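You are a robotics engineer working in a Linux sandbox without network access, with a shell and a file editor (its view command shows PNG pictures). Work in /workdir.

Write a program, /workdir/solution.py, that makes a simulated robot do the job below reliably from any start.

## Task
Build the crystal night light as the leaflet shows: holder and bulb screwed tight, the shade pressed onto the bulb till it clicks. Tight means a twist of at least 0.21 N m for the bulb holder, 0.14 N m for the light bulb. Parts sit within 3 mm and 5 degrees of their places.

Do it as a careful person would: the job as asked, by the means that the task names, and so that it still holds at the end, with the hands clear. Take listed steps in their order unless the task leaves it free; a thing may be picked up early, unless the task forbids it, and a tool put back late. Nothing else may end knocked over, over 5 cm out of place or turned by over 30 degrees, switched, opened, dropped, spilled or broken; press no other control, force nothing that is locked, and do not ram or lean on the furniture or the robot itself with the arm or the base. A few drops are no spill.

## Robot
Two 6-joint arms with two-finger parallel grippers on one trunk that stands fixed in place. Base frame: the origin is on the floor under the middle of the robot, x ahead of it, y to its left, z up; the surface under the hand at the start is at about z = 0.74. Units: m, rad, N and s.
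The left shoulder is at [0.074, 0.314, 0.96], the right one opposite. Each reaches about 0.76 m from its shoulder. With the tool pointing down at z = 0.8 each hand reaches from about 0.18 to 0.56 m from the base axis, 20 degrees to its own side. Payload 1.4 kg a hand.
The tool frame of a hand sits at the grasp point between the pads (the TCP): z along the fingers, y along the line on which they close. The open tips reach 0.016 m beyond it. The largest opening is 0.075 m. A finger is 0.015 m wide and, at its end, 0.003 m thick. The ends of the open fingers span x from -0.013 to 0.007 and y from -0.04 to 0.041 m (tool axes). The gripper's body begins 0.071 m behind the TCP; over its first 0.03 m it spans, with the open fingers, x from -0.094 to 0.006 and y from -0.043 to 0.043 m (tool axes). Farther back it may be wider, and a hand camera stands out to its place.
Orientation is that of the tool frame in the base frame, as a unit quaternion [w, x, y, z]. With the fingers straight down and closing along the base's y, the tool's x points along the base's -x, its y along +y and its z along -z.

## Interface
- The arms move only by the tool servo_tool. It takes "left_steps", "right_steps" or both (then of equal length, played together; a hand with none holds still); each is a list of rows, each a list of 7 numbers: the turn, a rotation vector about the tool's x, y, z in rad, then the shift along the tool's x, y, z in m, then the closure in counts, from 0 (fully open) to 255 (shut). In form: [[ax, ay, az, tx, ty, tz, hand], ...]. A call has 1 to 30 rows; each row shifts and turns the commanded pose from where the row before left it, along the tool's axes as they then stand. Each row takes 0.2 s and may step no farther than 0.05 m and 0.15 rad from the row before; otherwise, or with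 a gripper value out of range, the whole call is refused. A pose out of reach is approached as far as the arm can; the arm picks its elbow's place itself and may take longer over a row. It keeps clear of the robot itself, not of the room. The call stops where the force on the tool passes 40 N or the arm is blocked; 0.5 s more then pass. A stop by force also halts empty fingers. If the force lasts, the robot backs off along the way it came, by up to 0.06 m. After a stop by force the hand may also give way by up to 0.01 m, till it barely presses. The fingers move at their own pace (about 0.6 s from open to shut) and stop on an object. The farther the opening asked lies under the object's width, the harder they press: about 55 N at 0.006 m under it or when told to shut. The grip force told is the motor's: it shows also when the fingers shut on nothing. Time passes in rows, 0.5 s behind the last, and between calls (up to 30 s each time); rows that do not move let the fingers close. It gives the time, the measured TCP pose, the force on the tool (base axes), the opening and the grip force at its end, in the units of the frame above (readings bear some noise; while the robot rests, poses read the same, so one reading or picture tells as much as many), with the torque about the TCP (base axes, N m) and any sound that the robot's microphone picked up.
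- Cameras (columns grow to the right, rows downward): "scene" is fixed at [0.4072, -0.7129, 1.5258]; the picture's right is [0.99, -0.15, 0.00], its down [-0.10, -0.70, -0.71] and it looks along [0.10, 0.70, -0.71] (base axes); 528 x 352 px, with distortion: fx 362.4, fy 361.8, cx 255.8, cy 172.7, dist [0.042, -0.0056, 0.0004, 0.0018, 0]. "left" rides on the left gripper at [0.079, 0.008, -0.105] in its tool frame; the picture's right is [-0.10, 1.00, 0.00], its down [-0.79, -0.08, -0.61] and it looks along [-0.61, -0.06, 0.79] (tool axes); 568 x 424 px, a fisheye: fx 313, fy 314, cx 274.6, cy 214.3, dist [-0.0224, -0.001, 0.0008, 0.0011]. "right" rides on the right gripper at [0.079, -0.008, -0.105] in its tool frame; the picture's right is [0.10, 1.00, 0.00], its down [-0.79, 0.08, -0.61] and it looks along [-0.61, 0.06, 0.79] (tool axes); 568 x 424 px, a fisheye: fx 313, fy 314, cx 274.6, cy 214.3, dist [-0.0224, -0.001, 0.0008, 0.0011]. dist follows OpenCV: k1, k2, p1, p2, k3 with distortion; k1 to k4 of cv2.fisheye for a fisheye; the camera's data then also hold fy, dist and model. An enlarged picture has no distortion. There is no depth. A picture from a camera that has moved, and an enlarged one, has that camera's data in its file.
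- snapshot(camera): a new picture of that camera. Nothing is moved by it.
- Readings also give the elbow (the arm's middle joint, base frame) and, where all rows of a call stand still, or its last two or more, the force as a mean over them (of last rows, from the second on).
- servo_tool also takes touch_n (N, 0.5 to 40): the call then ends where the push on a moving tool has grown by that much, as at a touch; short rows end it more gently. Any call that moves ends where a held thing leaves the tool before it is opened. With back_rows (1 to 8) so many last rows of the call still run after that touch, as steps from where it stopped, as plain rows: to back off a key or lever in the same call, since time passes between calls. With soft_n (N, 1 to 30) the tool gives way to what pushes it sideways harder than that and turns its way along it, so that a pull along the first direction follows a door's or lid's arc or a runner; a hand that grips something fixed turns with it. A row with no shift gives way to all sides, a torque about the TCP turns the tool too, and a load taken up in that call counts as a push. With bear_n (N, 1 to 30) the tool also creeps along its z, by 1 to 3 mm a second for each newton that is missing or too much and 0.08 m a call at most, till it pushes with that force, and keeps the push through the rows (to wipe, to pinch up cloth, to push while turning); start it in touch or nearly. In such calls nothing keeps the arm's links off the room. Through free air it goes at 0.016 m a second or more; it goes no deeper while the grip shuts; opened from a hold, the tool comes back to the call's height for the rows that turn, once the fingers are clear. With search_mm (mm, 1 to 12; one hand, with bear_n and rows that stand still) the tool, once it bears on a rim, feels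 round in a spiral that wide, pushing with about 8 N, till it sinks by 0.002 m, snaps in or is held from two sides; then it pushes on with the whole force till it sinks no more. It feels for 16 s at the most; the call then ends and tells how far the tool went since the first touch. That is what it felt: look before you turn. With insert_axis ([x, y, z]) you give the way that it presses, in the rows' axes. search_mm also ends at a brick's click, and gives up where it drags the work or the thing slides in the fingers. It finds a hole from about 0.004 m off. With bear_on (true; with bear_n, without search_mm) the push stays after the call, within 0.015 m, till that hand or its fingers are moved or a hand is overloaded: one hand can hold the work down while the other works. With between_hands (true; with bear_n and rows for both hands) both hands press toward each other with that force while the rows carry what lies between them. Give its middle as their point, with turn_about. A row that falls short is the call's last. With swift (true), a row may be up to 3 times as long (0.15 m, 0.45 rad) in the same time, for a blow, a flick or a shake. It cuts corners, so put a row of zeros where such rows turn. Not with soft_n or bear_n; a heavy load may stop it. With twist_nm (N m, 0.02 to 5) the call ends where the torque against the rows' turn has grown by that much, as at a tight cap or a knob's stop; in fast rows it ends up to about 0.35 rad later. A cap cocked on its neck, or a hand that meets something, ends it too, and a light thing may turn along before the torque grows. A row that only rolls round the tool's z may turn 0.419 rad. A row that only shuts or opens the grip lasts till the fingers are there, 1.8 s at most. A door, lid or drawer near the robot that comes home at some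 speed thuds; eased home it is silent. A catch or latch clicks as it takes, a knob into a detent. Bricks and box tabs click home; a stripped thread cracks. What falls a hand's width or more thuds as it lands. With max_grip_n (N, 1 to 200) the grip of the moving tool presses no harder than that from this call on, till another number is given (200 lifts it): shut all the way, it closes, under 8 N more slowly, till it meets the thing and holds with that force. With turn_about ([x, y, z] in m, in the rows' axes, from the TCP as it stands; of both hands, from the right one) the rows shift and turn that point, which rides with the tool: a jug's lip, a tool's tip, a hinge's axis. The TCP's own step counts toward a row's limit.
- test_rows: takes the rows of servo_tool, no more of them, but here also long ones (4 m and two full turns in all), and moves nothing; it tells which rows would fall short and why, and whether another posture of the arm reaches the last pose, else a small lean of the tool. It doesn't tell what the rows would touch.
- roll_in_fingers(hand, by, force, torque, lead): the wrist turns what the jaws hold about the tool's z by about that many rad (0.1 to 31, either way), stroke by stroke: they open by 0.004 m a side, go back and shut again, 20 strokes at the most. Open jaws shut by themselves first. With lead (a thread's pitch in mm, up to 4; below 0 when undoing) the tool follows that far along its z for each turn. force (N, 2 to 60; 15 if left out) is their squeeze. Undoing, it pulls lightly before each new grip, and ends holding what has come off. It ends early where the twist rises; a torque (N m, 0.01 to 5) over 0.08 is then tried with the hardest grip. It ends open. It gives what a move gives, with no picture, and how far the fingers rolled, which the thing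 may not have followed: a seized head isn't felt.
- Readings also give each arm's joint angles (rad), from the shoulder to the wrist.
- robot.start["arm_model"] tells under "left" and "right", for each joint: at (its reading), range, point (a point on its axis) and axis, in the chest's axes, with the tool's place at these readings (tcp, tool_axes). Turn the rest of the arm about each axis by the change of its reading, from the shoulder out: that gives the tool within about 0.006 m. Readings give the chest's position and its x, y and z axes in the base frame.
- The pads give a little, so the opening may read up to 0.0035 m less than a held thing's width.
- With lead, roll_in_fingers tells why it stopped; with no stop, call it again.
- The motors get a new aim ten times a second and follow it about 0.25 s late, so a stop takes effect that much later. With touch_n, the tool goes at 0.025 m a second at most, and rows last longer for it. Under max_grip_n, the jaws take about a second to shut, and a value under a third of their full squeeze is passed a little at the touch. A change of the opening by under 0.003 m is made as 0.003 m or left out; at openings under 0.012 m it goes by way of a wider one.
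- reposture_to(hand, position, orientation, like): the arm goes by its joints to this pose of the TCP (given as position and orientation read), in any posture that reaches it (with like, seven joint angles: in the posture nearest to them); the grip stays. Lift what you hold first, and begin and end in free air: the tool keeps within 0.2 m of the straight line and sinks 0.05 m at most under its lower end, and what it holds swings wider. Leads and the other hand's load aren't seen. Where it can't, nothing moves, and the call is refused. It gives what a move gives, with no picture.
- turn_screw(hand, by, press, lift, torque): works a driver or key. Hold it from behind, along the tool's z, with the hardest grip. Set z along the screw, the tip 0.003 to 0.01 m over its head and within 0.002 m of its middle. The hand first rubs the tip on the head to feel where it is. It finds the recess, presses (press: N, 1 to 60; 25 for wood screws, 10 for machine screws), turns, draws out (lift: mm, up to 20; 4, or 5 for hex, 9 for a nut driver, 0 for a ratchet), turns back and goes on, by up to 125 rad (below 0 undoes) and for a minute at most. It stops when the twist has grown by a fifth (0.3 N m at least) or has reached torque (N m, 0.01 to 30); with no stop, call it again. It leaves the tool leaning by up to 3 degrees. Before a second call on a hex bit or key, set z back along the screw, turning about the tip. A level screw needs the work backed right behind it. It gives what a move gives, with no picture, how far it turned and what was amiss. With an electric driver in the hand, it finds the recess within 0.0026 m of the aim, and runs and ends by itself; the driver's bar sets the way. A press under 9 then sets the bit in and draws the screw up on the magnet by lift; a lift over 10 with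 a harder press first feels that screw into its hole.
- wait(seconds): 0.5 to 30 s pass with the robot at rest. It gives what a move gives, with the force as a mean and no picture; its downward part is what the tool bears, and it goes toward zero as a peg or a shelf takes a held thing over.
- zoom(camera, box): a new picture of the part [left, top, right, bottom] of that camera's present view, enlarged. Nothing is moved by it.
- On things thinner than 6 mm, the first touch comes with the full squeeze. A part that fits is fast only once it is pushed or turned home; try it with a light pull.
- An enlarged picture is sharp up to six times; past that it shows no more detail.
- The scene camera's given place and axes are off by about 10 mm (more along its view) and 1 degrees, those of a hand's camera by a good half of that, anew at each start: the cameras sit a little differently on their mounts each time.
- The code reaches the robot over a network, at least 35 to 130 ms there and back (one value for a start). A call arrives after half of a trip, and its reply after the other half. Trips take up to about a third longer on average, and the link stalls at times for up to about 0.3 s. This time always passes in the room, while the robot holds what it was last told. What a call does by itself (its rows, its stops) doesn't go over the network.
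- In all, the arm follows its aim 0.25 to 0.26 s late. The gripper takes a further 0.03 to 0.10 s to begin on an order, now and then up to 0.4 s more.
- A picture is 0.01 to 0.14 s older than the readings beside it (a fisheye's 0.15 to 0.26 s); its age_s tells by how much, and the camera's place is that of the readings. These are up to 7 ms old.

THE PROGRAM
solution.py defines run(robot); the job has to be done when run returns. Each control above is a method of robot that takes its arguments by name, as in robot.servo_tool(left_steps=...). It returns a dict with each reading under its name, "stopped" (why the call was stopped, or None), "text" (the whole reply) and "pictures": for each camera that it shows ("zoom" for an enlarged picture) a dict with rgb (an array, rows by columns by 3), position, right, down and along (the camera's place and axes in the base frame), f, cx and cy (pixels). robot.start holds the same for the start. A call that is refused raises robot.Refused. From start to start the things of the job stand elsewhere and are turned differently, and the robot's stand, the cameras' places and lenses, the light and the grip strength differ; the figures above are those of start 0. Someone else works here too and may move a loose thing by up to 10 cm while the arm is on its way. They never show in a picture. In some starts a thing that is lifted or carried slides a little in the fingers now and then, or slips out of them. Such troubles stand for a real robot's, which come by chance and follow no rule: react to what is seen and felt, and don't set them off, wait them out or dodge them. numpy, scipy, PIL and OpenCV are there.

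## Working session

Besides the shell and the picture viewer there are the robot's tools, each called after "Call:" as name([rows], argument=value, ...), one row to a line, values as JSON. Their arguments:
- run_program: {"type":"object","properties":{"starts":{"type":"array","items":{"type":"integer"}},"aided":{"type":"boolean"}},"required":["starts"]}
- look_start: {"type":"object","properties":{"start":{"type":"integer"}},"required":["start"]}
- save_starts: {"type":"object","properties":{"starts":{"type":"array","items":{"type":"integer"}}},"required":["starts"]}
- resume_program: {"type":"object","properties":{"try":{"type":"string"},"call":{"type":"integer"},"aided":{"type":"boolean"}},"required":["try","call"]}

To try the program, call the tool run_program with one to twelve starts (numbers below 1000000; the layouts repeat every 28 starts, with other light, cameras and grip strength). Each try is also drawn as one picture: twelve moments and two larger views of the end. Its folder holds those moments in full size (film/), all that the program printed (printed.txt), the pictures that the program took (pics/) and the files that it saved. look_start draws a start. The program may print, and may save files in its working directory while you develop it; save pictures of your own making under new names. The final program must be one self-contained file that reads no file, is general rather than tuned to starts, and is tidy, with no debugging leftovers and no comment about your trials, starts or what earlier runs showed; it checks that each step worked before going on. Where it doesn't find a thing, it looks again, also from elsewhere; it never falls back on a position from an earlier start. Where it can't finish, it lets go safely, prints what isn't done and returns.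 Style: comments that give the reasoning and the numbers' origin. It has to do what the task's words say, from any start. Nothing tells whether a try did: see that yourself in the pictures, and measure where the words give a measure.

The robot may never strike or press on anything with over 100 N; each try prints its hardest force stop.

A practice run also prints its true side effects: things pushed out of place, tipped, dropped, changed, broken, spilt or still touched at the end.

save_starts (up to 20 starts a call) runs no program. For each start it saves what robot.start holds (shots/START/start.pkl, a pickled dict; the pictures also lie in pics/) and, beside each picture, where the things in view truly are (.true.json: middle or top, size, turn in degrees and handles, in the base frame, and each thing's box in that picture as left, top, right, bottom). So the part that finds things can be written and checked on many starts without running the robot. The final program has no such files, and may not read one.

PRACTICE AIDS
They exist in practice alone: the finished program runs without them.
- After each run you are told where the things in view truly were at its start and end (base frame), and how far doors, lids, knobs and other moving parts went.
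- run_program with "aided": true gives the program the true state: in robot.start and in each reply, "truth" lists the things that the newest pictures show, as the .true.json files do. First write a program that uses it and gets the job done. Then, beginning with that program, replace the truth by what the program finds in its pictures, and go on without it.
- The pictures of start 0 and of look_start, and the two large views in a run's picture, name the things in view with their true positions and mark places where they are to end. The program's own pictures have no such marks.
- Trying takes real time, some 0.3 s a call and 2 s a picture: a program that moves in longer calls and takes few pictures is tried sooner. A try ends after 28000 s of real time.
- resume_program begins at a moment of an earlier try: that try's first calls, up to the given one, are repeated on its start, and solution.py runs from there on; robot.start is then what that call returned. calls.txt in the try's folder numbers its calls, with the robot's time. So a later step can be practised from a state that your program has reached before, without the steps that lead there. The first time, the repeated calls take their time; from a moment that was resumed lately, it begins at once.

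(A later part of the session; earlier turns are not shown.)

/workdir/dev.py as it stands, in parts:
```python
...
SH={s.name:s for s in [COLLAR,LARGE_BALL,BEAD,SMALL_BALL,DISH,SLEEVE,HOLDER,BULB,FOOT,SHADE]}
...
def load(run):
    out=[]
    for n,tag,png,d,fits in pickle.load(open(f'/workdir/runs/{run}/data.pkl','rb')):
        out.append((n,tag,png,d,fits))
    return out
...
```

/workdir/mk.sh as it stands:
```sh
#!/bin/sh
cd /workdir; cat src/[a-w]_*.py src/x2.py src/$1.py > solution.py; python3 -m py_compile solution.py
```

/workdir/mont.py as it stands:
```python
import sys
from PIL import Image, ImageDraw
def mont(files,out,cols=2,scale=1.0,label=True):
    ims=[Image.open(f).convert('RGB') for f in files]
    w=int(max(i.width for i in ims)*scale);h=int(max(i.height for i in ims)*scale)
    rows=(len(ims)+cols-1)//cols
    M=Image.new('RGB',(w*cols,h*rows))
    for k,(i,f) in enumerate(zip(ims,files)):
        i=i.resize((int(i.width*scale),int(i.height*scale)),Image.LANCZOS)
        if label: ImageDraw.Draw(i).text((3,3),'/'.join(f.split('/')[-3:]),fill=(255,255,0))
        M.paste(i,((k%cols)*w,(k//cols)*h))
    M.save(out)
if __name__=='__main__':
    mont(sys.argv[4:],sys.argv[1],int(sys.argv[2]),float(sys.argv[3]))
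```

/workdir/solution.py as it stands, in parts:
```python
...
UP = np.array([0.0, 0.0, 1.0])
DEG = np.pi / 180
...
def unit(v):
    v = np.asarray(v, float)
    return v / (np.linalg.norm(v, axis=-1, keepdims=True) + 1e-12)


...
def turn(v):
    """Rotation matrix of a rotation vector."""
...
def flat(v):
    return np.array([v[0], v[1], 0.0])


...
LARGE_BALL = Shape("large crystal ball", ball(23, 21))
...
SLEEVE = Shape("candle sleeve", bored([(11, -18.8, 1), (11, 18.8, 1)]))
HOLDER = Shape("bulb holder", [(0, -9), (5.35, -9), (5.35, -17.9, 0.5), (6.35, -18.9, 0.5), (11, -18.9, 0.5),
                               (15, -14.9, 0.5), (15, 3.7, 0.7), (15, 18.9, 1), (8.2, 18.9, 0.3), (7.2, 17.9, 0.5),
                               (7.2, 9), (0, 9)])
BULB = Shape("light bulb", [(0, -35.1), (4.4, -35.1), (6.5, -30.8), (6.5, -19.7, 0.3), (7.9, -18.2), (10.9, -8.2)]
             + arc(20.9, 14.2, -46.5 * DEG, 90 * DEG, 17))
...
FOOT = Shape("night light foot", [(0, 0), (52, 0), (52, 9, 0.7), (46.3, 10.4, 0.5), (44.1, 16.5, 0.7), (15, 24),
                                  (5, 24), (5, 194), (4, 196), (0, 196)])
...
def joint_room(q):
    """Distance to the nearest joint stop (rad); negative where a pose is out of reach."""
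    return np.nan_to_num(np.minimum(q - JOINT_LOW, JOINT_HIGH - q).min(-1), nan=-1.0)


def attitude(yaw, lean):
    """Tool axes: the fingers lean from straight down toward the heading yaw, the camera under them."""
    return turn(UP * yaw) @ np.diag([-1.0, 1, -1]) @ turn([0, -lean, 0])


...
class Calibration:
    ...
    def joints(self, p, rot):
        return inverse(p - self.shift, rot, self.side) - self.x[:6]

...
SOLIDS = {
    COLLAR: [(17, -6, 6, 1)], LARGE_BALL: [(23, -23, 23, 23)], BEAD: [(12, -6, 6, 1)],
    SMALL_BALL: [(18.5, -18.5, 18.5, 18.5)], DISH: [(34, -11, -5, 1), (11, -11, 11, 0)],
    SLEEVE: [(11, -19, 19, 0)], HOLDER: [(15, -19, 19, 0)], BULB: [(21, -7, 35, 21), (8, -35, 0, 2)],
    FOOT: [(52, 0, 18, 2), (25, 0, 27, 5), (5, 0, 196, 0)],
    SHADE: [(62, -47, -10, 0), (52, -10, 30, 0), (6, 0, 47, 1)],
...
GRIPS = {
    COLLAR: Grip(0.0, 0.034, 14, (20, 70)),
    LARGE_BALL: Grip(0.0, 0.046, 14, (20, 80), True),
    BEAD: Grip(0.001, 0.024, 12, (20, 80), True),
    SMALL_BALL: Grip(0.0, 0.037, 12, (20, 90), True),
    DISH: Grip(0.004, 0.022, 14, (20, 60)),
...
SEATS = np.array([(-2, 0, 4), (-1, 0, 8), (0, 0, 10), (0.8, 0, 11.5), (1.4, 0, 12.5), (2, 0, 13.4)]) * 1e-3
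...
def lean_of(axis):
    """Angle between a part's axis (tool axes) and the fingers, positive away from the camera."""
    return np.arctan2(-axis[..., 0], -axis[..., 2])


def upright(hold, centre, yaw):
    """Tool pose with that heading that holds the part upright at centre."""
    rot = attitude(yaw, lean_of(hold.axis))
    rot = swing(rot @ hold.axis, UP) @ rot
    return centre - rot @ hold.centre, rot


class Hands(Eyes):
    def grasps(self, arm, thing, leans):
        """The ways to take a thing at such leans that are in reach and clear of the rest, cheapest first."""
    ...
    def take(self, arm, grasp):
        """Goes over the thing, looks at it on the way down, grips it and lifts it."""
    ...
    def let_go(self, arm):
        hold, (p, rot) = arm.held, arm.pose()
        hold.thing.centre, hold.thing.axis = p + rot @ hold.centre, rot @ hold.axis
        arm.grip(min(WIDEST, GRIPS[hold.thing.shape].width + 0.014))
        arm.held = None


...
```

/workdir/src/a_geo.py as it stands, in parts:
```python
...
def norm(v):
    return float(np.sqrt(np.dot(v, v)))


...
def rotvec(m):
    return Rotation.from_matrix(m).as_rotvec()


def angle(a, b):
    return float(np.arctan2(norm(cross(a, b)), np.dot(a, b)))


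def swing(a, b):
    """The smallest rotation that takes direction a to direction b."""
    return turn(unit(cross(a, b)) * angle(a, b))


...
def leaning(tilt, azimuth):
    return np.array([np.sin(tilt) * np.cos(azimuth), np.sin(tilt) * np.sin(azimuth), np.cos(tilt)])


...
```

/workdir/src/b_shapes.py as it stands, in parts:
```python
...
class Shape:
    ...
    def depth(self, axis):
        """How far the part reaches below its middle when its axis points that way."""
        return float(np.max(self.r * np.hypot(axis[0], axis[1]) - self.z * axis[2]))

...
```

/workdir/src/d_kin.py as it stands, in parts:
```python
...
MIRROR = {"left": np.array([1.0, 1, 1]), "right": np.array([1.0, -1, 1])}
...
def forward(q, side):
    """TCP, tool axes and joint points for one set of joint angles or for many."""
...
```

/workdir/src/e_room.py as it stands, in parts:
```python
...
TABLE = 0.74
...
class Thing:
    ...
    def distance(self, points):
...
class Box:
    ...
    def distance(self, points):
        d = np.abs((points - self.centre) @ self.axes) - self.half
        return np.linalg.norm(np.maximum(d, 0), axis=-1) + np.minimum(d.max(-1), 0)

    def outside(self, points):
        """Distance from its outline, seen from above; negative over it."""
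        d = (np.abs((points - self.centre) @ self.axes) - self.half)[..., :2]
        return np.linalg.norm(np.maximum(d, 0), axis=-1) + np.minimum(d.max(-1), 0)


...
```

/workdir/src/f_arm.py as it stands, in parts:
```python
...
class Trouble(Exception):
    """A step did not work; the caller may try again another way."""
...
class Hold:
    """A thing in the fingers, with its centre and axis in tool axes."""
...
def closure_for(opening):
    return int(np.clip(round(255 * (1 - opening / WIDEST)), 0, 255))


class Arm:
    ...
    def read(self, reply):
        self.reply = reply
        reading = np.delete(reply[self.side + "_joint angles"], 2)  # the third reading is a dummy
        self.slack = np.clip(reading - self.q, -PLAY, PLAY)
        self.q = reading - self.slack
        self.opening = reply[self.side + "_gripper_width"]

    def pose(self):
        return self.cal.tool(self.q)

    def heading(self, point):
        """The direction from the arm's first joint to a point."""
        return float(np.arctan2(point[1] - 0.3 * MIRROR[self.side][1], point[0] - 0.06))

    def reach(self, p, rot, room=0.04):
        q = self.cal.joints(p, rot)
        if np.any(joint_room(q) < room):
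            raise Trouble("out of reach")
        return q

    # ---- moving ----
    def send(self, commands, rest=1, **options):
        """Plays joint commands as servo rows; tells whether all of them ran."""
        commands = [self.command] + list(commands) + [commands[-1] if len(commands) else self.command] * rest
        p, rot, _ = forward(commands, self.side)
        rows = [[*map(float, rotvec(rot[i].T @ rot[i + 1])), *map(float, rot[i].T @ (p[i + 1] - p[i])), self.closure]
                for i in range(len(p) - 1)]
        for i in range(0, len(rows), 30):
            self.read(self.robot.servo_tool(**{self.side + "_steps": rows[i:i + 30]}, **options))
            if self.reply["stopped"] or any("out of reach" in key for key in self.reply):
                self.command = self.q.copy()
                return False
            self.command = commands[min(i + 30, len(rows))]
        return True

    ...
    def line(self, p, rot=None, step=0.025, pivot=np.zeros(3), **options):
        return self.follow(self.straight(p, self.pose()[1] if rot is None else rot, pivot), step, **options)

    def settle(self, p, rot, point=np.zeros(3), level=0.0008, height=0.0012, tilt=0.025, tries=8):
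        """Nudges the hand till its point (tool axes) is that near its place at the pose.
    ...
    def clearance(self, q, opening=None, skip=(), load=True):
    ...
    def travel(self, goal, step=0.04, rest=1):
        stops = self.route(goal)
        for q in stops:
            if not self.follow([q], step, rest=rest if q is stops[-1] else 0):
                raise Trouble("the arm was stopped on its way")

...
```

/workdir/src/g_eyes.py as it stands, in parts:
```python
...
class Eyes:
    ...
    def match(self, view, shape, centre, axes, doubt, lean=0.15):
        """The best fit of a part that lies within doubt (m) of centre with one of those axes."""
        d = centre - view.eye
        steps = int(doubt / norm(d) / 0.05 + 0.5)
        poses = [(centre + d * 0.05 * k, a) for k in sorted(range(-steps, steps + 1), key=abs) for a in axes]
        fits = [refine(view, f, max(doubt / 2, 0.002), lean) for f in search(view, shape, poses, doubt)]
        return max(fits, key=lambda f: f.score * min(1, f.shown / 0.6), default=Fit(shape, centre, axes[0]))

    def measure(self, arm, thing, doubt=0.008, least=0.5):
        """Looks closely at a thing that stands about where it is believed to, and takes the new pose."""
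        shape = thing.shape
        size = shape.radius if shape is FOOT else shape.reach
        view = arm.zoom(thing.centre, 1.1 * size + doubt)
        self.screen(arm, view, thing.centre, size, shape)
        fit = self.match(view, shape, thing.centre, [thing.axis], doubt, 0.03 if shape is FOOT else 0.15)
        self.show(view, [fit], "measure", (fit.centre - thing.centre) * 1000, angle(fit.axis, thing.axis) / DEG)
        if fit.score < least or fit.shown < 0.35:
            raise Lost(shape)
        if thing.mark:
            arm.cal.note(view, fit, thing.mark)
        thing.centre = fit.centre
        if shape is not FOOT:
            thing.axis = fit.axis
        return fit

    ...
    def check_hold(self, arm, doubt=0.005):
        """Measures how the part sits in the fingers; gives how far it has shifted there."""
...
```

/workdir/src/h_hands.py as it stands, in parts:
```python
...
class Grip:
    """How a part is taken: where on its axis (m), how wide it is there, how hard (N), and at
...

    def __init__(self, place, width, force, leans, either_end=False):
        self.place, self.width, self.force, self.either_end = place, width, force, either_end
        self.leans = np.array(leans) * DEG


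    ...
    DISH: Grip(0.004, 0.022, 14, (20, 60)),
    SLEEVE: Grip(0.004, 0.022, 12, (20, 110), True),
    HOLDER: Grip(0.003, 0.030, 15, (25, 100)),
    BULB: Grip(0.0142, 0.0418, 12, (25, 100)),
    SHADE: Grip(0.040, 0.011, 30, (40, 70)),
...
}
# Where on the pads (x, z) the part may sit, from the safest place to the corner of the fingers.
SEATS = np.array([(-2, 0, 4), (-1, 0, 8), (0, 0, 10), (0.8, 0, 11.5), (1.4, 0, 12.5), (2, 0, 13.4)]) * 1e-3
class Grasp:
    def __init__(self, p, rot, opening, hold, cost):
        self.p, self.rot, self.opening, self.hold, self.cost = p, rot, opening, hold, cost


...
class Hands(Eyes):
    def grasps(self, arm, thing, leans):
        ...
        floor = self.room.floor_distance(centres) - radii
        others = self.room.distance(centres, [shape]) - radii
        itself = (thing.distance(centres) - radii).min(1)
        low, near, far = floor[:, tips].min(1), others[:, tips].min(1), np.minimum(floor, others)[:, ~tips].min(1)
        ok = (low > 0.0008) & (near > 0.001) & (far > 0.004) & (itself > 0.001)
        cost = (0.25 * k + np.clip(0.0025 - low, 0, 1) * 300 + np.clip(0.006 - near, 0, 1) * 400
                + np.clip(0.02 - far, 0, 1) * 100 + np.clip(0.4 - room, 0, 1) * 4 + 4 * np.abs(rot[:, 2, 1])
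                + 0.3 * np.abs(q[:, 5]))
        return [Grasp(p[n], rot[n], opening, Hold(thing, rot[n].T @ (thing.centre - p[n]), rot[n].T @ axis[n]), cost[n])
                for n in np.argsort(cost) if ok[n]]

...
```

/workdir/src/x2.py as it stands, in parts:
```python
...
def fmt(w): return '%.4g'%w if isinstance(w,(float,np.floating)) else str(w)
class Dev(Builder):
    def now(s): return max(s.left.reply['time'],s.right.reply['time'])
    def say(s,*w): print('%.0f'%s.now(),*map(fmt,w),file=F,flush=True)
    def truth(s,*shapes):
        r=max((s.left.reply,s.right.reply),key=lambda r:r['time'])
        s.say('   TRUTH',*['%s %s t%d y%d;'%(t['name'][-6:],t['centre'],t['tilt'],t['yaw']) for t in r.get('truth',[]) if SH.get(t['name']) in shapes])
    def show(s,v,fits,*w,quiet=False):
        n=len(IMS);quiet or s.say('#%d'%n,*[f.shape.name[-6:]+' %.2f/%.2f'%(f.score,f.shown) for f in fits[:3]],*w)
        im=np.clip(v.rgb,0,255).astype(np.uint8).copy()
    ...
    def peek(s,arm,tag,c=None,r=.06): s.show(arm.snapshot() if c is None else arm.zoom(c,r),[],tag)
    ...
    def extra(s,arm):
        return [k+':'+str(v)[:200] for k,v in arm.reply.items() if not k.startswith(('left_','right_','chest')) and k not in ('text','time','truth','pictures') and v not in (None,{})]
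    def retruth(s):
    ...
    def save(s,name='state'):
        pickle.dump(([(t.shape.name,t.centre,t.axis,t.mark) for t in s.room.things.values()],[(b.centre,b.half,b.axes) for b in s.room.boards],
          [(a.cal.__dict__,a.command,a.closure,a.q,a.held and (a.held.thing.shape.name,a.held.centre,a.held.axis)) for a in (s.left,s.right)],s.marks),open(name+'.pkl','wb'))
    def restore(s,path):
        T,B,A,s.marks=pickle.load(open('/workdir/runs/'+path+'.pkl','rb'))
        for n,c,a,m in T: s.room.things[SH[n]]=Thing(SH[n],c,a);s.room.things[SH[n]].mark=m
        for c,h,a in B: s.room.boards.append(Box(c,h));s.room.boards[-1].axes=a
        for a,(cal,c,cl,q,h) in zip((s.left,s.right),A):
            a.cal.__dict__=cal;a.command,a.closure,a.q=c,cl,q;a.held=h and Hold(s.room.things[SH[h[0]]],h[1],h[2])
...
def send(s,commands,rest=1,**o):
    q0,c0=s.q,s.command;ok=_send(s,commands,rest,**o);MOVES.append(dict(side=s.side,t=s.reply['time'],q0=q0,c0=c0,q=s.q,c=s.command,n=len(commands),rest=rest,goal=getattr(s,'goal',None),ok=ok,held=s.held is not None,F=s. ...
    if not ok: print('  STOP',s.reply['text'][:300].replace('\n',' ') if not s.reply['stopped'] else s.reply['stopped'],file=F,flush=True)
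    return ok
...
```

```bash
cd /workdir && python3 - <<'E'
s=open('src/f_arm.py').read()
s=s.replace('''    def send(self, commands, rest=1, **options):
        """Plays joint commands as servo rows; tells whether all of them ran."""
        commands = [self.command] + list(commands) + [commands[-1] if len(commands) else self.command] * rest
''','''    def send(self, commands, rest=1, pause=0, **options):
        """Plays joint commands as servo rows, with still rows before and after; tells whether all ran."""
        commands = [self.command] * (1 + pause) + list(commands)
        commands += commands[-1:] * rest
''')
open('src/f_arm.py','w').write(s)
E
cat > src/j_screw.py <<'E'
# ----------------------------------------------------------------------------------------------
# Screwing and pressing
# ----------------------------------------------------------------------------------------------
class Thread:
    """A part that screws on: what it goes onto, the height of its middle over the table when it is
    home and when it is only set on (m), and the twist that it gets (N m)."""

    def __init__(self, onto, home, loose, twist):
        self.onto, self.home, self.loose, self.twist = onto, home, loose, twist


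THREADS = {HOLDER: Thread(SLEEVE, 0.202, 0.208, 0.36), BULB: Thread(HOLDER, 0.244, 0.25, 0.24)}
PITCH = 0.0015


class Fitter(Builder):
    def steady(self):
        """The left hand takes hold of the large ball, since the lamp spins at half the twist needed."""
        arm, ball = self.left, self.room.things[LARGE_BALL]
        options = []
        for lean in np.arange(58, 75, 2) * DEG:
            for yaw in arm.heading(ball.centre) + np.arange(-60, 61, 10) * DEG:
                for k, seat in enumerate(SEATS):
                    p, rot = upright(Hold(ball, seat, attitude(0, lean).T @ UP), ball.centre, yaw)
                    back = -unit(flat(rot[:, 2]))
                    q = arm.cal.joints(p + np.outer([0, 0.02, 0.045], back), np.array([rot] * 3))
                    if joint_room(q).min() > 0.08:
                        gap = arm.clearance(q, 0.062, [LARGE_BALL]).min()
                        options.append((gap - 0.0004 * k - 0.001 * abs(yaw - arm.heading(ball.centre)), gap, rot, seat, back))
        _, gap, rot, seat, back = max(options, key=lambda o: o[0])
        self.say("steady", gap, lean_of(rot.T @ UP) / DEG, seat * 1000)
        arm.closure = closure_for(0.062)
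        arm.travel(arm.reach(ball.centre - rot @ seat + 0.045 * back + 0.006 * UP, rot), rest=2)
        for away, doubt in ((0.022, 0.012), (0, 0.005)):
            self.measure(arm, ball, doubt, 0.4)
            arm.line(ball.centre - rot @ seat + away * (back + 0.1 * UP), rot, 0.012)
        arm.settle(ball.centre - rot @ seat, rot, seat, 0.0015, 0.0015, tries=4)
        arm.grip(0, 22)
        self.say("steadied", arm.opening)

    def release_lamp(self):
        arm = self.left
        arm.grip(0.062)
        p, rot = arm.pose()
        arm.line(p - 0.045 * unit(flat(rot[:, 2])) + 0.006 * UP, rot)

    def sweep(self, arm, hold, centre):
        """The headings between which the hand can turn a part there, from the left to the right."""
        yaws = arm.heading(centre) + np.arange(-75, 76, 5) * DEG
        p, rot = (np.array(a) for a in zip(*[upright(hold, centre, yaw) for yaw in yaws]))
        q = arm.cal.joints(p, rot)
        # With its fifth joint nearly straight the wrist has to whip round, and the hand strays.
        ok = (joint_room(q) > 0.07) & (np.abs(q[:, 4] - np.pi / 2) < 1.1)
        ok[ok] = arm.clearance(q[ok], 0.06, list(SOLIDS), load=False) > 0.005
        runs = np.split(np.arange(len(yaws)), np.flatnonzero(~ok))
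        run = max((r[ok[r]] for r in runs), key=len)
        return (yaws[run[-1]], yaws[run[0]]) if len(run) else (0, 0)

    def set_on(self, arm):
        """Sets the part in the hand onto its thread and gives it a first turn."""
        hold = arm.held
        shape = hold.thing.shape
        thread = THREADS[shape]
        below = self.room.things[thread.onto]
        rise = thread.loose - (below.centre[2] - self.room.things[FOOT].centre[2])

        def over(height, yaw=None):
            return upright(hold, below.centre + (rise + height) * UP, first if yaw is None else yaw)

        (first, last), (high, _) = (self.sweep(arm, hold, below.centre + (rise + h) * UP) for h in (0, 0.03))
        first = min(first, high, arm.heading(below.centre) + 35 * DEG)
        last = max(last, first - 70 * DEG)
        self.say("set_on", lean_of(hold.axis) / DEG, first / DEG, last / DEG, rise)
        arm.travel(arm.reach(*over(0.03)), rest=2)
        end = hold.centre + shape.bottom * hold.axis
        for height, doubt, level in ((0.016, 0.012, 0.0015), (0.009, 0.003, 0.0008)):
            self.check_hold(arm, 0.004)
            self.measure(arm, below, doubt, 0.45, upright=True)
            end = hold.centre + shape.bottom * hold.axis
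            arm.line(*over(height), 0.012)
            self.say("  step", arm.settle(*over(height), end, level, 0.002, 0.02))
        self.peek(arm, "over", below.centre + 0.025 * UP, 0.04)
        self.say("  step", arm.settle(*over(0.004), end, 0.0008, 0.0015, 0.02, 5))
        arm.line(*over(-0.004), 0.004, rest=2)
        self.say("  on", (arm.pose()[0] - over(0)[0]) * 1000, arm.reply[arm.side + "_contact_force"])
        self.truth(shape, FOOT)
        self.peek(arm, "on", below.centre + 0.025 * UP, 0.04)
        ok = arm.line(*over(-0.003, last), 0.03, hold.centre, swing_step=0.1, twist_nm=0.12)
        self.say("  turned", ok, (arm.pose()[0] - over(0, last)[0]) * 1000)
        self.truth(shape, FOOT)
        self.let_go(arm)
        hold.thing.axis = UP
        p, rot = arm.pose()
        arm.line(p + 0.03 * UP, rot, rest=2)
        self.truth(shape, FOOT)

    def screw(self, arm, thing):
        """Turns a part that sits on its thread, stroke by stroke, till it is home; then tightens it."""
        shape, grip = thing.shape, GRIPS[thing.shape]
        thread, seat = THREADS[shape], np.array([0, 0, 0.007])
        options = []
        for lean in np.arange(25, 66, 5) * DEG:
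            axis = attitude(0, lean).T @ UP
            hold = Hold(thing, seat - grip.place * axis, axis)
            first, last = self.sweep(arm, hold, thing.centre)
            if joint_room(arm.cal.joints(*upright(hold, thing.centre + 0.03 * UP, (first + last) / 2))) > 0.05:
                options.append((first - last - 0.5 * lean, first, last, hold))
        _, first, last, hold = max(options, key=lambda o: o[0])
        middle = (first + last) / 2
        self.say("screw", lean_of(hold.axis) / DEG, (first - last) / DEG)
        opening = closure_for(grip.width + 0.018)

        def stroke(start, end, force, twist, pace):
            """Swings back with open fingers, grips and turns; tells whether the twist stopped it."""
            arm.closure = opening
            arm.line(*upright(hold, thing.centre, start), 0.04, hold.centre, pause=1)
            arm.closure = 255
            sink = PITCH * (start - end) / (2 * np.pi) + 0.001
            done = arm.line(*upright(hold, thing.centre - sink * UP, end), 0.04, hold.centre, swing_step=pace, pause=1,
                            rest=0, max_grip_n=force, twist_nm=twist)
            p, rot = arm.pose()
            self.say("  stroke", done, (start - np.arctan2(-rot[1, 0], -rot[0, 0])) / DEG, (p + rot @ hold.centre - thing.centre) * 1000, self.extra(arm))
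            self.truth(shape, FOOT)
            return not done

        def look():
            arm.closure = opening
            arm.line(*upright(hold, thing.centre, first), 0.04, hold.centre, pause=1, rest=2)
            self.measure(arm, thing, 0.005, upright=True)

        arm.closure = opening
        arm.travel(arm.reach(*upright(hold, thing.centre + 0.03 * UP, middle)), rest=2)
        self.measure(arm, thing, 0.008, upright=True)
        arm.line(*upright(hold, thing.centre, middle), 0.015)
        for n in range(24):
            if n % 4 == 0:
                look()
            if stroke(first, last, grip.force, 0.5 * thread.twist, 0.14):
                break
        self.save("seated")
        for twist in self.twists:
            stroke(middle + 0.4, middle - 0.5, self.force, twist, 0.04)
        arm.closure = opening
        arm.line(*upright(hold, thing.centre + 0.035 * UP, middle), 0.03, hold.centre, pause=1, rest=2)
        self.measure(arm, thing, 0.005, upright=True)


E
python3 - <<'E'
s=open('/workdir/src/g_eyes.py').read()
s=s.replace('def measure(self, arm, thing, doubt=0.008, least=0.5):','def measure(self, arm, thing, doubt=0.008, least=0.5, upright=False):')
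s=s.replace('''        fit = self.match(view, shape, thing.centre, [thing.axis], doubt, 0.03 if shape is FOOT else 0.15)
''','''        upright |= shape is FOOT
        fit = self.match(view, shape, thing.centre, [thing.axis], doubt, 0.03 if upright else 0.15)
''').replace('''        if shape is not FOOT:
            thing.axis = fit.axis''','''        if not upright:
            thing.axis = fit.axis''')
open('/workdir/src/g_eyes.py','w').write(s)
s=open('/workdir/src/x2.py').read().replace('class Dev(Builder)','class Dev(Fitter)').replace("and v not in (None,{})]","and v not in (None,{}) and 'allow' not in k and not k.startswith('stopped')]")
open('/workdir/src/x2.py','w').write(s)
E
cat > src/e16.py <<'E'
def experiment(j):
    j.restore('023_start19/state');R=j.right;L=j.left;t=j.room.things[HOLDER]
    p,rot=R.pose();h=Hold(t,np.array([0,0,.008]),attitude(0,35*DEG).T@UP);R.line(*upright(h,t.centre,R.heading(t.centre)),.04,h.centre);R.line(R.pose()[0]+.03*UP)
    j.steady();j.twists=(.36,.36);j.force=25;j.screw(R,t)
    b=j.room.things[BULB];G=j.grasps(R,b,GRIPS[BULB].leans);j.say('grasps',len(G),sorted({round(lean_of(g.hold.axis)/DEG) for g in G}))
    g=min(G,key=lambda g:g.cost+abs(lean_of(g.hold.axis)-.9));j.take(R,g);j.save('bulb')
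    j.set_on(R);j.save('set');j.twists=(.16,.2,.24,.24);j.force=15;j.screw(R,b);j.save()
E
./mk.sh e16; grep -n "^def \|^class " solution.py | wc -l
```

```text
54
```

Call:
resume_program(try="023_start19", call=403, aided=true)

```text
start 19: the program ran to its end; ended at 624 s after 26 calls; force stops 0; side effects: lamp ball big is still touched; picture: runs/027_start19/film.png
truly, at the start (base frame, m): night light foot middle [0.42, 0.024, 0.838], turned 45.0 degrees; bronze collar middle [0.533, 0.413, 0.751], turned -98.0 degrees; large crystal ball middle [0.284, 0.37, 0.769], turned 177.0 degrees; brass bead middle [0.428, 0.474, 0.746], turned -15.0 degrees; small crystal ball middle [0.501, 0.273, 0.764], turned 1.0 degrees; drip dish middle [0.385, 0.339, 0.759], turned -121.0 degrees; candle sleeve middle [0.413, 0.226, 0.767], turned 69.0 degrees; bulb holder middle [0.449, -0.145, 0.763], turned -100.0 degrees; light bulb middle [0.289, -0.176, 0.764], turned -59.0 degrees; small lampshade middle [0.434, -0.317, 0.795], turned -70.0 degrees; crystal ball board middle [0.405, 0.309, 0.749], turned -83.0 degrees; lampshade board middle [0.389, -0.208, 0.751], turned -96.0 degrees; folded blue t-shirt middle [0.415, -0.66, 0.771], turned -89.0 degrees; folded blue t-shirt middle [0.425, -0.655, 0.75], turned -91.0 degrees
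truly, at the end (base frame, m): night light foot middle [0.416, 0.019, 0.838], turned 29.0 degrees; bronze collar middle [0.416, 0.019, 0.77], turned -159.0 degrees; large crystal ball middle [0.416, 0.02, 0.797], turned 46.0 degrees; brass bead middle [0.416, 0.019, 0.824], turned -99.0 degrees; drip dish middle [0.416, 0.02, 0.874], turned -161.0 degrees; candle sleeve middle [0.416, 0.019, 0.904], turned 12.0 degrees; bulb holder middle [0.416, 0.019, 0.942], turned -117.0 degrees; light bulb middle [0.289, -0.176, 0.764], turned -59.0 degrees; small lampshade middle [0.434, -0.317, 0.795], turned -70.0 degrees; lampshade board middle [0.389, -0.208, 0.751], turned -96.0 degrees; crystal ball board middle [0.405, 0.309, 0.749], turned -83.0 degrees; night light leaflet middle [0.767, 0.047, 0.873], turned -76.0 degrees
```

```bash
cd /workdir && cat runs/027_start19/log.txt | cut -c1-260
```

```text
579 steady 0.004898 68 [ 2.   0.  13.4]
584 #0 l ball 0.86/0.94 measure [-0.6   3.5   1.12] 0.9178
585 #1 l ball 0.90/0.86 measure [-1.77 -0.22 -2.65] 0.2004
592 steadied 0.0449
592 screw 30 120
593 #2 holder 0.72/1.00 measure [0.26 0.16 2.29] 0.3833
598 #3 holder 0.69/1.00 measure [-0.63  0.07 -3.69] 0.3097
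  STOP stopped in row 4 (right hand): the torque grew by the amount asked; the commanded pose is now the measured one
602   stroke False 3.886 [ 1.88 -4.14  0.7 ] []
602    TRUTH t foot [0.418, 0.026, 0.838] t0 y39; holder [0.418, 0.026, 0.942] t0 y-77;
612   stroke True 45.97 [ 3.41 -3.15  0.95] []
612    TRUTH t foot [0.416, 0.021, 0.838] t0 y31; holder [0.416, 0.021, 0.942] t0 y-114;
622   stroke True 47.1 [12.24 -1.6   4.19] []
622    TRUTH t foot [0.415, 0.019, 0.838] t0 y29; holder [0.415, 0.019, 0.942] t0 y-117;
624 #4 holder 0.85/1.00 measure [-2.15 -6.58  0.59] 0.9099
624 grasps 0 []
Traceback (most recent call last):
  File "solution.py", line 1404, in run
    try: experiment(j)
         ~~~~~~~~~~^^^
  File "solution.py", line 1412, in experiment
    g=min(G,key=lambda g:g.cost+abs(lean_of(g.hold.axis)-.9));j.take(R,g);j.save('bulb')
ValueError: min() iterable argument is empty
```

```bash
cd /workdir && cat > t17.py <<'E'
from dev import *
for run in sys.argv[1:]:
  for m in pickle.load(open(f'runs/{run}/moves.pkl','rb')):
    if m['side']=='right' and m['n']>9: 
        f=lambda k:forward(m[k],m['side'])
        print(run[:3],'%.0f'%m['t'],m['n'],m['rest'],m['ok'],'turn',(rotvec(f('q')[1]@f('q0')[1].T)/DEG)[2].round(1),'c-q',(m['c']-m['q'])*1000,rotvec(f('c')[1]@f('q')[1].T)*1000,m['F'],m['T'])
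E
python3 t17.py 027_start19 024_start19 025_start19; python3 t17.py 023_start19 | tail -12; ls runs/027_start19; cat runs/027_start19/calls.txt | tail -28
```

```text
027 602 15 0 False turn -5.2 c-q [0. 0. 0. 0. 0. 0.] [0. 0. 0.] [-1.0, -1.1, 0.0] [-0.06, 0.31, -0.24]
027 612 24 0 True turn -50.7 c-q [ 22.97  52.43 -63.35  72.13  45.8  115.09] [-22.35  21.86 -97.23] [0.5, -3.2, -0.2] [0.09, 0.12, 0.4]
027 622 25 0 True turn -50.4 c-q [ 25.33  45.39 -49.35  91.13  30.8  108.09] [-31.6   50.27 -82.69] [0.9, -3.6, 0.0] [0.02, 0.01, 0.26]
024 589 26 1 True turn -57.6 c-q [ -0.14  17.69 -60.81  25.42  72.67  41.39] [-12.94 -58.12 -65.35] [-1.4, -1.1, 0.2] [-0.05, 0.25, 0.08]
025 585 15 1 False turn -1.6 c-q [0. 0. 0. 0. 0. 0.] [0. 0. 0.] [-1.5, -1.3, 1.5] [0.1, -0.2, -0.09]
025 604 15 1 True turn -32.9 c-q [ 2.91 20.16 36.48 34.86 32.88 49.21] [-60.17  67.46 -56.27] [1.7, 3.6, 4.4] [-0.3, 0.05, 0.07]
025 623 15 1 True turn -31.4 c-q [-6.18 54.51 32.63 41.41 37.92 56.08] [-86.81  91.73 -73.83] [-1.2, 0.5, 7.8] [-0.27, -0.12, 0.2]
025 640 15 1 True turn -29.9 c-q [-0.04 27.02 16.15 -5.07 56.95 44.05] [-42.33   7.17 -67.38] [-0.5, -0.8, 3.3] [-0.04, 0.25, 0.27]
025 660 15 1 True turn -31.7 c-q [-0.85 40.9  11.05 15.81 38.67 44.87] [-51.2   38.37 -59.34] [0.4, 1.6, 2.2] [-0.25, 0.08, 0.06]
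025 679 15 1 True turn -30.3 c-q [-2.01 43.57  3.62 14.62 30.95 37.59] [-46.22  35.9  -50.28] [0.5, 0.9, 2.6] [-0.23, 0.09, 0.13]
025 699 15 1 True turn -32.3 c-q [-1.66 43.63 -3.34 27.9  21.66 44.26] [-43.01  46.83 -50.33] [0.3, 0.0, 2.8] [-0.22, 0.09, 0.11]
023 475 16 2 True turn 118.9 c-q [-11.76  28.55 -15.64  25.71 -17.08 -25.79] [-2.89 28.36 12.73] [-3.1, -1.9, -1.6] [-0.03, -0.03, -0.02]
023 488 22 1 True turn -119.2 c-q [10.5  17.52 -1.05 -3.14 26.06 21.06] [-16.63 -15.07 -11.75] [-3.7, -3.4, 0.2] [0.15, 0.04, 0.04]
023 494 16 2 True turn 118.8 c-q [-10.96  21.31  -8.34  15.18 -10.88 -20.87] [-2.93 18.76  8.32] [-3.3, -0.9, -1.6] [-0.02, -0.02, -0.02]
023 505 22 1 True turn -119.1 c-q [  7.86  23.77 -18.44   8.59  30.88  23.34] [-19.15 -18.68 -17.21] [-2.9, -2.8, 0.5] [0.04, 0.09, 0.04]
023 510 16 2 True turn 119.1 c-q [ -7.86  20.17   0.25  18.22 -12.1  -16.91] [-8.45 30.17  8.32] [-1.5, 0.4, -0.2] [-0.01, 0.01, -0.03]
023 523 22 1 True turn -118.5 c-q [ 10.06  24.3  -11.77   7.52  25.93  25.56] [-19.18 -11.47 -15.98] [-4.1, -4.5, -0.5] [0.15, -0.04, 0.06]
023 528 16 2 True turn 119.2 c-q [ -9.53  17.37  -1.5   16.59 -14.02 -16.52] [-3.53 26.29  6.61] [-2.9, -1.1, -0.9] [0.01, -0.03, -0.04]
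023 540 22 1 True turn -119.1 c-q [ 8.21 22.16 -9.57  3.51 30.97 23.73] [-20.61 -17.36 -17.23] [-2.2, -4.1, 0.1] [0.04, 0.07, 0.08]
023 545 16 2 True turn 119.1 c-q [ -9.63  29.84 -27.5   31.16 -16.05 -18.64] [-2.07 27.18  8.63] [-2.9, -1.2, -1.5] [-0.02, 0.0, 0.0]
023 557 22 1 True turn -118.3 c-q [  6.93  21.17 -10.62  12.39  34.9   37.42] [-21.35 -18.81 -30.74] [-2.6, -2.3, -0.8] [-0.03, 0.08, 0.11]
023 562 16 2 True turn 118.8 c-q [ -9.94  16.99   4.21  14.47 -16.12 -22.  ] [-2.63 27.32 11.17] [-2.9, -1.3, -1.1] [0.0, -0.05, -0.06]
023 573 22 1 False turn -16.3 c-q [0. 0. 0. 0. 0. 0.] [0. 0. 0.] [-1.3, -0.4, 0.9] [-0.02, 0.07, -0.13]
calls.txt
d000.jpg
d001.jpg
d002.jpg
d003.jpg
d004.jpg
data.pkl
film
film.png
log.txt
moves.pkl
pics
printed.txt
seated.pkl
solution.py
402 573.5 s servo_tool
403 575.1 s servo_tool
404 575.1 s snapshot
405 575.2 s snapshot
406 577.6 s servo_tool
407 578.7 s servo_tool
408 583.6 s servo_tool
409 583.7 s zoom
410 585.2 s servo_tool
411 585.3 s zoom
412 586.8 s servo_tool
413 588.0 s servo_tool
414 589.4 s servo_tool
415 590.5 s servo_tool
416 592.1 s servo_tool
417 593.3 s servo_tool
418 593.3 s zoom
419 594.7 s servo_tool
420 597.5 s servo_tool
421 597.5 s zoom
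422 598.9 s servo_tool
423 601.6 s servo_tool
424 603.8 s servo_tool
425 611.9 s servo_tool
426 614.4 s servo_tool
427 622.2 s servo_tool
428 624.3 s servo_tool
429 624.4 s zoom
```

```bash
cd /workdir
cat >> dev.py <<'E'
class FakeRobot:
    def __init__(s,n=19): s.start=pickle.load(open(f'/workdir/shots/{n}/start.pkl','rb'))
def offline(path,cls=None,n=19):
    j=(cls or Fitter)(FakeRobot(n))
    T,B,A,j.marks=pickle.load(open('/workdir/runs/'+path+'.pkl','rb'))
    for n,c,a,m in T: j.room.things[SH[n]]=Thing(SH[n],c,a);j.room.things[SH[n]].mark=m
    for c,h,a in B: j.room.boards.append(Box(c,h));j.room.boards[-1].axes=a
    for a,(cal,c,cl,q,h) in zip((j.left,j.right),A):
        a.cal.__dict__=cal;a.command,a.closure,a.q=c,cl,q;a.held=h and Hold(j.room.things[SH[h[0]]],h[1],h[2])
    return j
E
cat > t18.py <<'E'
from dev import *
j=offline('027_start19/seated');b=j.room.things[BULB];print(b.centre,b.axis,j.right.heading(b.centre)/DEG,np.arctan2(b.axis[1],b.axis[0])/DEG)
for lo,hi in ((25,100),(-100,-25),(-25,25),(100,140)):
    G=j.grasps(j.right,b,np.array([lo,hi])*DEG);print(lo,hi,len(G),[(round(lean_of(g.hold.axis)/DEG),round(g.cost,1),g.rot[:,2].round(2)) for g in G[:3]])
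E
python3 t18.py; python3 mont.py v/a.png 2 1 runs/027_start19/film/*11*.png runs/027_start19/d004.jpg 2>&1 | tail -1; ls runs/027_start19/film
```

```text
[ 0.28 -0.18  0.76] [-0.82 -0.49  0.29] 28.621083725885413 -149.02888048495822
25 100 0 []
-100 -25 145 [(-90, np.float64(0.0), array([-0.25, -0.15, -0.96])), (-85, np.float64(0.0), array([-0.17, -0.11, -0.98])), (-80, np.float64(0.0), array([-0.1 , -0.06, -0.99]))]
-25 25 0 []
100 140 0 []
00_574s.png
01_574s.png
02_574s.png
03_604s.png
04_604s.png
05_604s.png
06_604s.png
07_604s.png
08_604s.png
09_624s.png
10_624s.png
11_624s.png
```

```bash
cd /workdir && python3 - <<'E'
s=open('src/h_hands.py').read()
s=s.replace('''    def __init__(self, p, rot, opening, hold, cost):
        self.p, self.rot, self.opening, self.hold, self.cost = p, rot, opening, hold, cost
''','''    def __init__(self, p, rot, opening, hold, cost, seat):
        self.p, self.rot, self.opening, self.hold, self.cost = p, rot, opening, hold, cost
        self.kind = (round(lean_of(hold.axis) / DEG), seat)  # grasps of one kind hold the part alike
''').replace("rot[n].T @ axis[n]), cost[n])","rot[n].T @ axis[n]), cost[n], k[n])")
s=s.rstrip('\n')+'''

    def free_spots(self, arm, thing):
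        """Level places with room round them, those that suit the arm and lie near the thing first."""
        x, y = np.meshgrid(np.arange(0.26, 0.56, 0.02), np.arange(-0.5, 0.5, 0.02))
        spots = np.c_[x.ravel(), y.ravel(), [TABLE + 0.012] * x.size]
        edges = np.min([np.ones(len(spots))] + [np.abs(b.outside(spots)) for b in self.room.boards], 0)
        space = self.room.distance(spots, [thing.shape]) - thing.shape.reach
        out = np.hypot(spots[:, 0] - 0.06, spots[:, 1] - 0.3 * MIRROR[arm.side][1])
        cost = (10 * np.abs(out - 0.37) + 60 * np.clip(0.05 - space, 0, 1) + 10 * np.clip(0.12 - np.abs(spots[:, 1]), 0, 1)
                + 2 * np.linalg.norm(flat(thing.centre) - spots * [1, 1, 0], axis=1))
        found = []
        for n in np.argsort(cost):
            if edges[n] > thing.shape.reach + 0.005 and space[n] > 0.02 and all(norm(spots[n] - s) > 0.06 for s in found):
                found.append(spots[n])
        return [np.r_[s[:2], self.room.level(s)] for s in found[:4]]

    def plan_shift(self, user, thing):
        """A grasp and a place to put the thing down, after which the user arm can take it for the lamp."""
        shape, grip = thing.shape, GRIPS[thing.shape]
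        fallback = None
        for arm in (user, user.other):
            picks = {g.kind: g for g in reversed(self.grasps(arm, thing, ANY_LEAN))}
            if not picks:
                continue
            # It ends standing if it can, or else lying with its top as far from the robot as the wrist allows.
            tilt = grip.lying or np.arccos(abs(thing.axis[2]))
            ways = [(0.0, 0.0)] * (shape is not BULB) + [(tilt, a * DEG) for a in (0, 50, -50, 85, -85, 110, -110) if tilt > 0.3]
            for tilt, azimuth in ways:
                for spot in self.free_spots(user, thing):
                    axis = leaning(tilt, user.heading(spot) + azimuth)
                    there = Thing(shape, spot + shape.depth(axis) * UP, axis)
                    pairs = [(picks[g.kind], g) for g in self.grasps(arm, there, ANY_LEAN) if g.kind in picks]
                    if pairs:
                        pick, drop = min(pairs, key=lambda pair: pair[0].cost + pair[1].cost)
                        then = self.grasps(user, there, grip.leans)
                        if then and then[0].cost < 1.5 and drop.cost < 2.5:
                            return arm, pick, drop
                        fallback = fallback or (arm, pick, drop)
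        if not fallback:
            raise Trouble("there is no way to take the %s" % shape.name)
        return fallback

    def put_down(self, arm, drop):
        """Sets the thing in the hand down where that grasp would take it up."""
        hold, there = arm.held, drop.hold.thing
        axis = drop.rot @ drop.hold.axis

        def over(height):
            rot = swing(drop.rot @ hold.axis, axis) @ drop.rot
            if angle(drop.rot @ hold.axis, axis) > 0.2:
                raise Trouble("the %s has turned in the fingers" % there.shape.name)
            return there.centre + height * UP - rot @ hold.centre, rot

        arm.travel(arm.reach(*over(0.03)), rest=2)
        self.check_hold(arm)
        arm.line(*over(0.006), 0.012)
        arm.settle(*over(0.0), hold.centre, 0.004, 0.001, 0.03, 4)
        self.let_go(arm)
        p, rot = arm.pose()
        arm.line(p + 0.045 * UP, rot, rest=2)
        self.measure(arm, hold.thing, 0.015)


'''
s=s.replace('''    def __init__(self, place, width, force, leans, either_end=False):
        self.place, self.width, self.force, self.either_end = place, width, force, either_end
        self.leans = np.array(leans) * DEG
''','''    def __init__(self, place, width, force, leans, either_end=False, lying=0):
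        self.place, self.width, self.force, self.either_end = place, width, force, either_end
        self.leans, self.lying = np.array(leans) * DEG, lying * DEG
''').replace("(20, 110), True)","(20, 110), True, lying=90)").replace("(25, 100)),\n    BULB: Grip(0.0142, 0.0418, 12, (25, 100)),","(25, 100), lying=90),\n    BULB: Grip(0.0142, 0.0418, 12, (25, 100), lying=72),")
s=s.replace("# Where on the pads","ANY_LEAN = np.array([-130, 131]) * DEG\n# Where on the pads")
open('src/h_hands.py','w').write(s)
E
cat > t18.py <<'E'
from dev import *
j=offline('027_start19/seated');b=j.room.things[BULB]
t=time.time();arm,pick,drop=j.plan_shift(j.right,b);print(time.time()-t,arm.side,pick.kind,pick.cost,drop.cost,drop.hold.thing.centre,drop.hold.thing.axis,j.right.cal.joints(drop.p,drop.rot))
print([(g.kind,round(g.cost,2)) for g in j.grasps(j.right,drop.hold.thing,GRIPS[BULB].leans)[:10]])
E
python3 t18.py
```

```text
0.6443297863006592 right (-95, np.int64(0)) 0.26673634359161047 2.4881970198300514 [ 0.34 -0.2   0.76] [ 0.82 -0.48  0.31] [ 0.63  0.52  2.26  0.45  2.03 -1.96]
[((95, np.int64(0)), np.float64(0.27)), ((90, np.int64(0)), np.float64(0.27)), ((100, np.int64(0)), np.float64(0.28)), ((90, np.int64(1)), np.float64(0.52)), ((95, np.int64(1)), np.float64(0.52)), ((100, np.int64(1)), np.float64(0.53)), ((90, np.int64(2)), np.float64(0.77)), ((95, np.int64(2)), np.float64(0.77)), ((100, np.int64(2)), np.float64(0.78)), ((90, np.int64(0)), np.float64(0.92))]
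```

```bash
cd /workdir && cat > src/e16.py <<'E'
def experiment(j):
    j.restore('023_start19/state');R=j.right;L=j.left;t=j.room.things[HOLDER]
    p,rot=R.pose();h=Hold(t,np.array([0,0,.008]),attitude(0,35*DEG).T@UP);R.line(*upright(h,t.centre,R.heading(t.centre)),.04,h.centre);R.line(R.pose()[0]+.03*UP)
    j.steady();j.twists=(.25,.32,.32,.45);j.force=200;j.screw(R,t)
    b=j.room.things[BULB];arm,pick,drop=j.plan_shift(R,b);j.take(arm,pick);j.put_down(arm,drop);j.truth(BULB)
    G=j.grasps(R,b,GRIPS[BULB].leans);j.say('grasps',len(G),sorted({round(lean_of(g.hold.axis)/DEG) for g in G}))
    g=min(G,key=lambda g:g.cost+abs(lean_of(g.hold.axis)-.9));j.take(R,g);j.save('bulb')
    j.set_on(R);j.save('set');j.twists=(.16,.2,.24,.24);j.force=22;j.screw(R,b);j.save()
E
./mk.sh e16
```

```text
(no output)
```

Call:
resume_program(try="023_start19", call=403, aided=true)

```text
start 19: the program ran to its end; ended at 681 s after 71 calls; force stops 0; side effects: lamp ball big is still touched; lamp bulb is still touched; picture: runs/028_start19/film.png
truly, at the start (base frame, m): night light foot middle [0.42, 0.024, 0.838], turned 45.0 degrees; bronze collar middle [0.533, 0.413, 0.751], turned -98.0 degrees; large crystal ball middle [0.284, 0.37, 0.769], turned 177.0 degrees; brass bead middle [0.428, 0.474, 0.746], turned -15.0 degrees; small crystal ball middle [0.501, 0.273, 0.764], turned 1.0 degrees; drip dish middle [0.385, 0.339, 0.759], turned -121.0 degrees; candle sleeve middle [0.413, 0.226, 0.767], turned 69.0 degrees; bulb holder middle [0.449, -0.145, 0.763], turned -100.0 degrees; light bulb middle [0.289, -0.176, 0.764], turned -59.0 degrees; small lampshade middle [0.434, -0.317, 0.795], turned -70.0 degrees; crystal ball board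 middle [0.405, 0.309, 0.749], turned -83.0 degrees; lampshade board middle [0.389, -0.208, 0.751], turned -96.0 degrees; folded blue t-shirt middle [0.415, -0.66, 0.771], turned -89.0 degrees; folded blue t-shirt middle [0.425, -0.655, 0.75], turned -91.0 degrees
truly, at the end (base frame, m): night light foot middle [0.409, 0.024, 0.838], turned 18.0 degrees; candle sleeve middle [0.409, 0.023, 0.904], turned -1.0 degrees; bulb holder middle [0.409, 0.024, 0.942], turned -133.0 degrees; light bulb middle [0.407, 0.024, 1.017], turned 170.0 degrees; small lampshade middle [0.434, -0.317, 0.795], turned -70.0 degrees; lampshade board middle [0.389, -0.208, 0.751], turned -96.0 degrees; crystal ball board middle [0.405, 0.309, 0.749], turned -83.0 degrees; night light leaflet middle [0.767, 0.047, 0.873], turned -76.0 degrees
```

```bash
cd /workdir && cat runs/028_start19/log.txt | cut -c1-200
```

```text
579 steady 0.004898 68 [ 2.   0.  13.4]
584 #0 l ball 0.87/0.93 measure [-0.29  3.74  1.04] 1.036
585 #1 l ball 0.89/0.86 measure [-2.27 -0.57 -2.82] 0.3033
589 steadied 0.0452
589 screw 30 120
590 #2 holder 0.81/1.00 measure [-1.37 -1.64 -0.71] 0.6994
594 #3 holder 0.70/1.00 measure [2.21 2.4  1.33] 0.07592
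  STOP stopped in row 4 (right hand): the torque grew by the amount asked; the commanded pose is now the measured one
598   stroke False 4.624 [ 1.72 -0.81 -2.29] []
598    TRUTH t foot [0.418, 0.026, 0.838] t0 y38; holder [0.418, 0.026, 0.942] t0 y-73;
  STOP stopped in row 25 (right hand): the torque grew by the amount asked; the commanded pose is now the measured one
611   stroke False 45.26 [-1.55 -1.4   3.15] []
611    TRUTH t foot [0.413, 0.024, 0.838] t0 y30; holder [0.413, 0.024, 0.942] t0 y-117;
  STOP stopped in row 5 (right hand): the torque grew by the amount asked; the commanded pose is now the measured one
615   stroke False 2.715 [-4.69 -0.46 -1.4 ] []
615    TRUTH t foot [0.412, 0.024, 0.838] t0 y28; holder [0.412, 0.024, 0.942] t0 y-120;
  STOP stopped in row 5 (right hand): the torque grew by the amount asked; the commanded pose is now the measured one
618   stroke False 0.02384 [-5.54 -0.54 -3.8 ] []
618    TRUTH t foot [0.411, 0.023, 0.838] t0 y27; holder [0.411, 0.023, 0.942] t0 y-121;
  STOP stopped in row 11 (right hand): the torque grew by the amount asked; the commanded pose is now the measured one
623   stroke False 12.31 [-6.93  0.24 -1.41] []
623    TRUTH t foot [0.409, 0.024, 0.838] t0 y18; holder [0.409, 0.024, 0.942] t0 y-133;
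625 #4 holder 0.74/1.00 measure [-11.18  -4.48  -1.3 ] 0.4166
631 #5 t bulb 0.88/1.00 measure [-0.04  0.3   1.71] 0.8567
633 #6 t bulb 0.87/1.00 measure [-0.08 -0.04 -0.32] 0.1262
634 #7 t bulb 0.83/1.00 measure [ 0.02 -0.04  0.46] 0.01572
641 at grasp 0.6441 6 [0.63 0.34 0.39]
643 gripped 0.0409 13.8 [-14.39   0.15   3.34] [-16.15  -0.     2.76]
645 #8 t bulb 0.79/0.96 hold [0.06 0.3  1.86] 1.879 [-14.33   0.3    5.2 ] -93.93 -1.875
650 #9 t bulb 0.77/0.96 hold [-0.08 -0.03  0.1 ] 0.2408 [-14.41   0.27   5.3 ] -94.16 -1.815
655 #10 t bulb 0.89/1.00 measure [-2.6  -1.35 -0.21] 3.723
655    TRUTH t bulb [0.342, -0.2, 0.764] t73 y57;
655 grasps 86 [75, 80, 85, 90, 95, 100]
662 #11 t bulb 0.88/1.00 measure [ 0.11  0.83 -0.47] 1.954
663 #12 t bulb 0.78/1.00 measure [ 1.02 -0.07 -0.32] 0.365
664 #13 t bulb 0.78/1.00 measure [-1.09 -0.41 -0.25] 0.1947
672 at grasp 0.3728 6 [ 0.07  0.12 -0.18]
674 gripped 0.0409 13.2 [12.46  0.08  3.12] [12.15  0.    2.76]
676 #14 t bulb 0.76/0.97 hold [ 0.17 -0.13  0.67] 0.486 [12.63 -0.13  3.79] 93.17 -0.1221
676 set_on 93.17 77.93 7.935 0.04825
681 #15 t bulb 0.70/0.97 hold [-0.05  0.02  0.08] 0.301 [12.59 -0.11  3.87] 93.44 -0.2477
Traceback (most recent call last):
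  File "solution.py", line 1467, in run
    try: experiment(j)
         ~~~~~~~~~~^^^
  File "solution.py", line 1477, in experiment
    j.set_on(R);j.save('set');j.twists=(.16,.2,.24,.24);j.force=22;j.screw(R,b);j.save()
    ~~~~~~~~^^^
  File "solution.py", line 1310, in set_on
    self.measure(arm, below, doubt, 0.45, upright=True)
    ~~~~~~~~~~~~^^^^^^^^^^^^^^^^^^^^^^^^^^^^^^^^^^^^^^^
  File "solution.py", line 933, in measure
    view = arm.zoom(thing.centre, 1.1 * size + doubt)
  File "solution.py", line 864, in zoom
    raise Trouble("out of the camera's view")
<run_path>.Trouble: out of the camera's view
```

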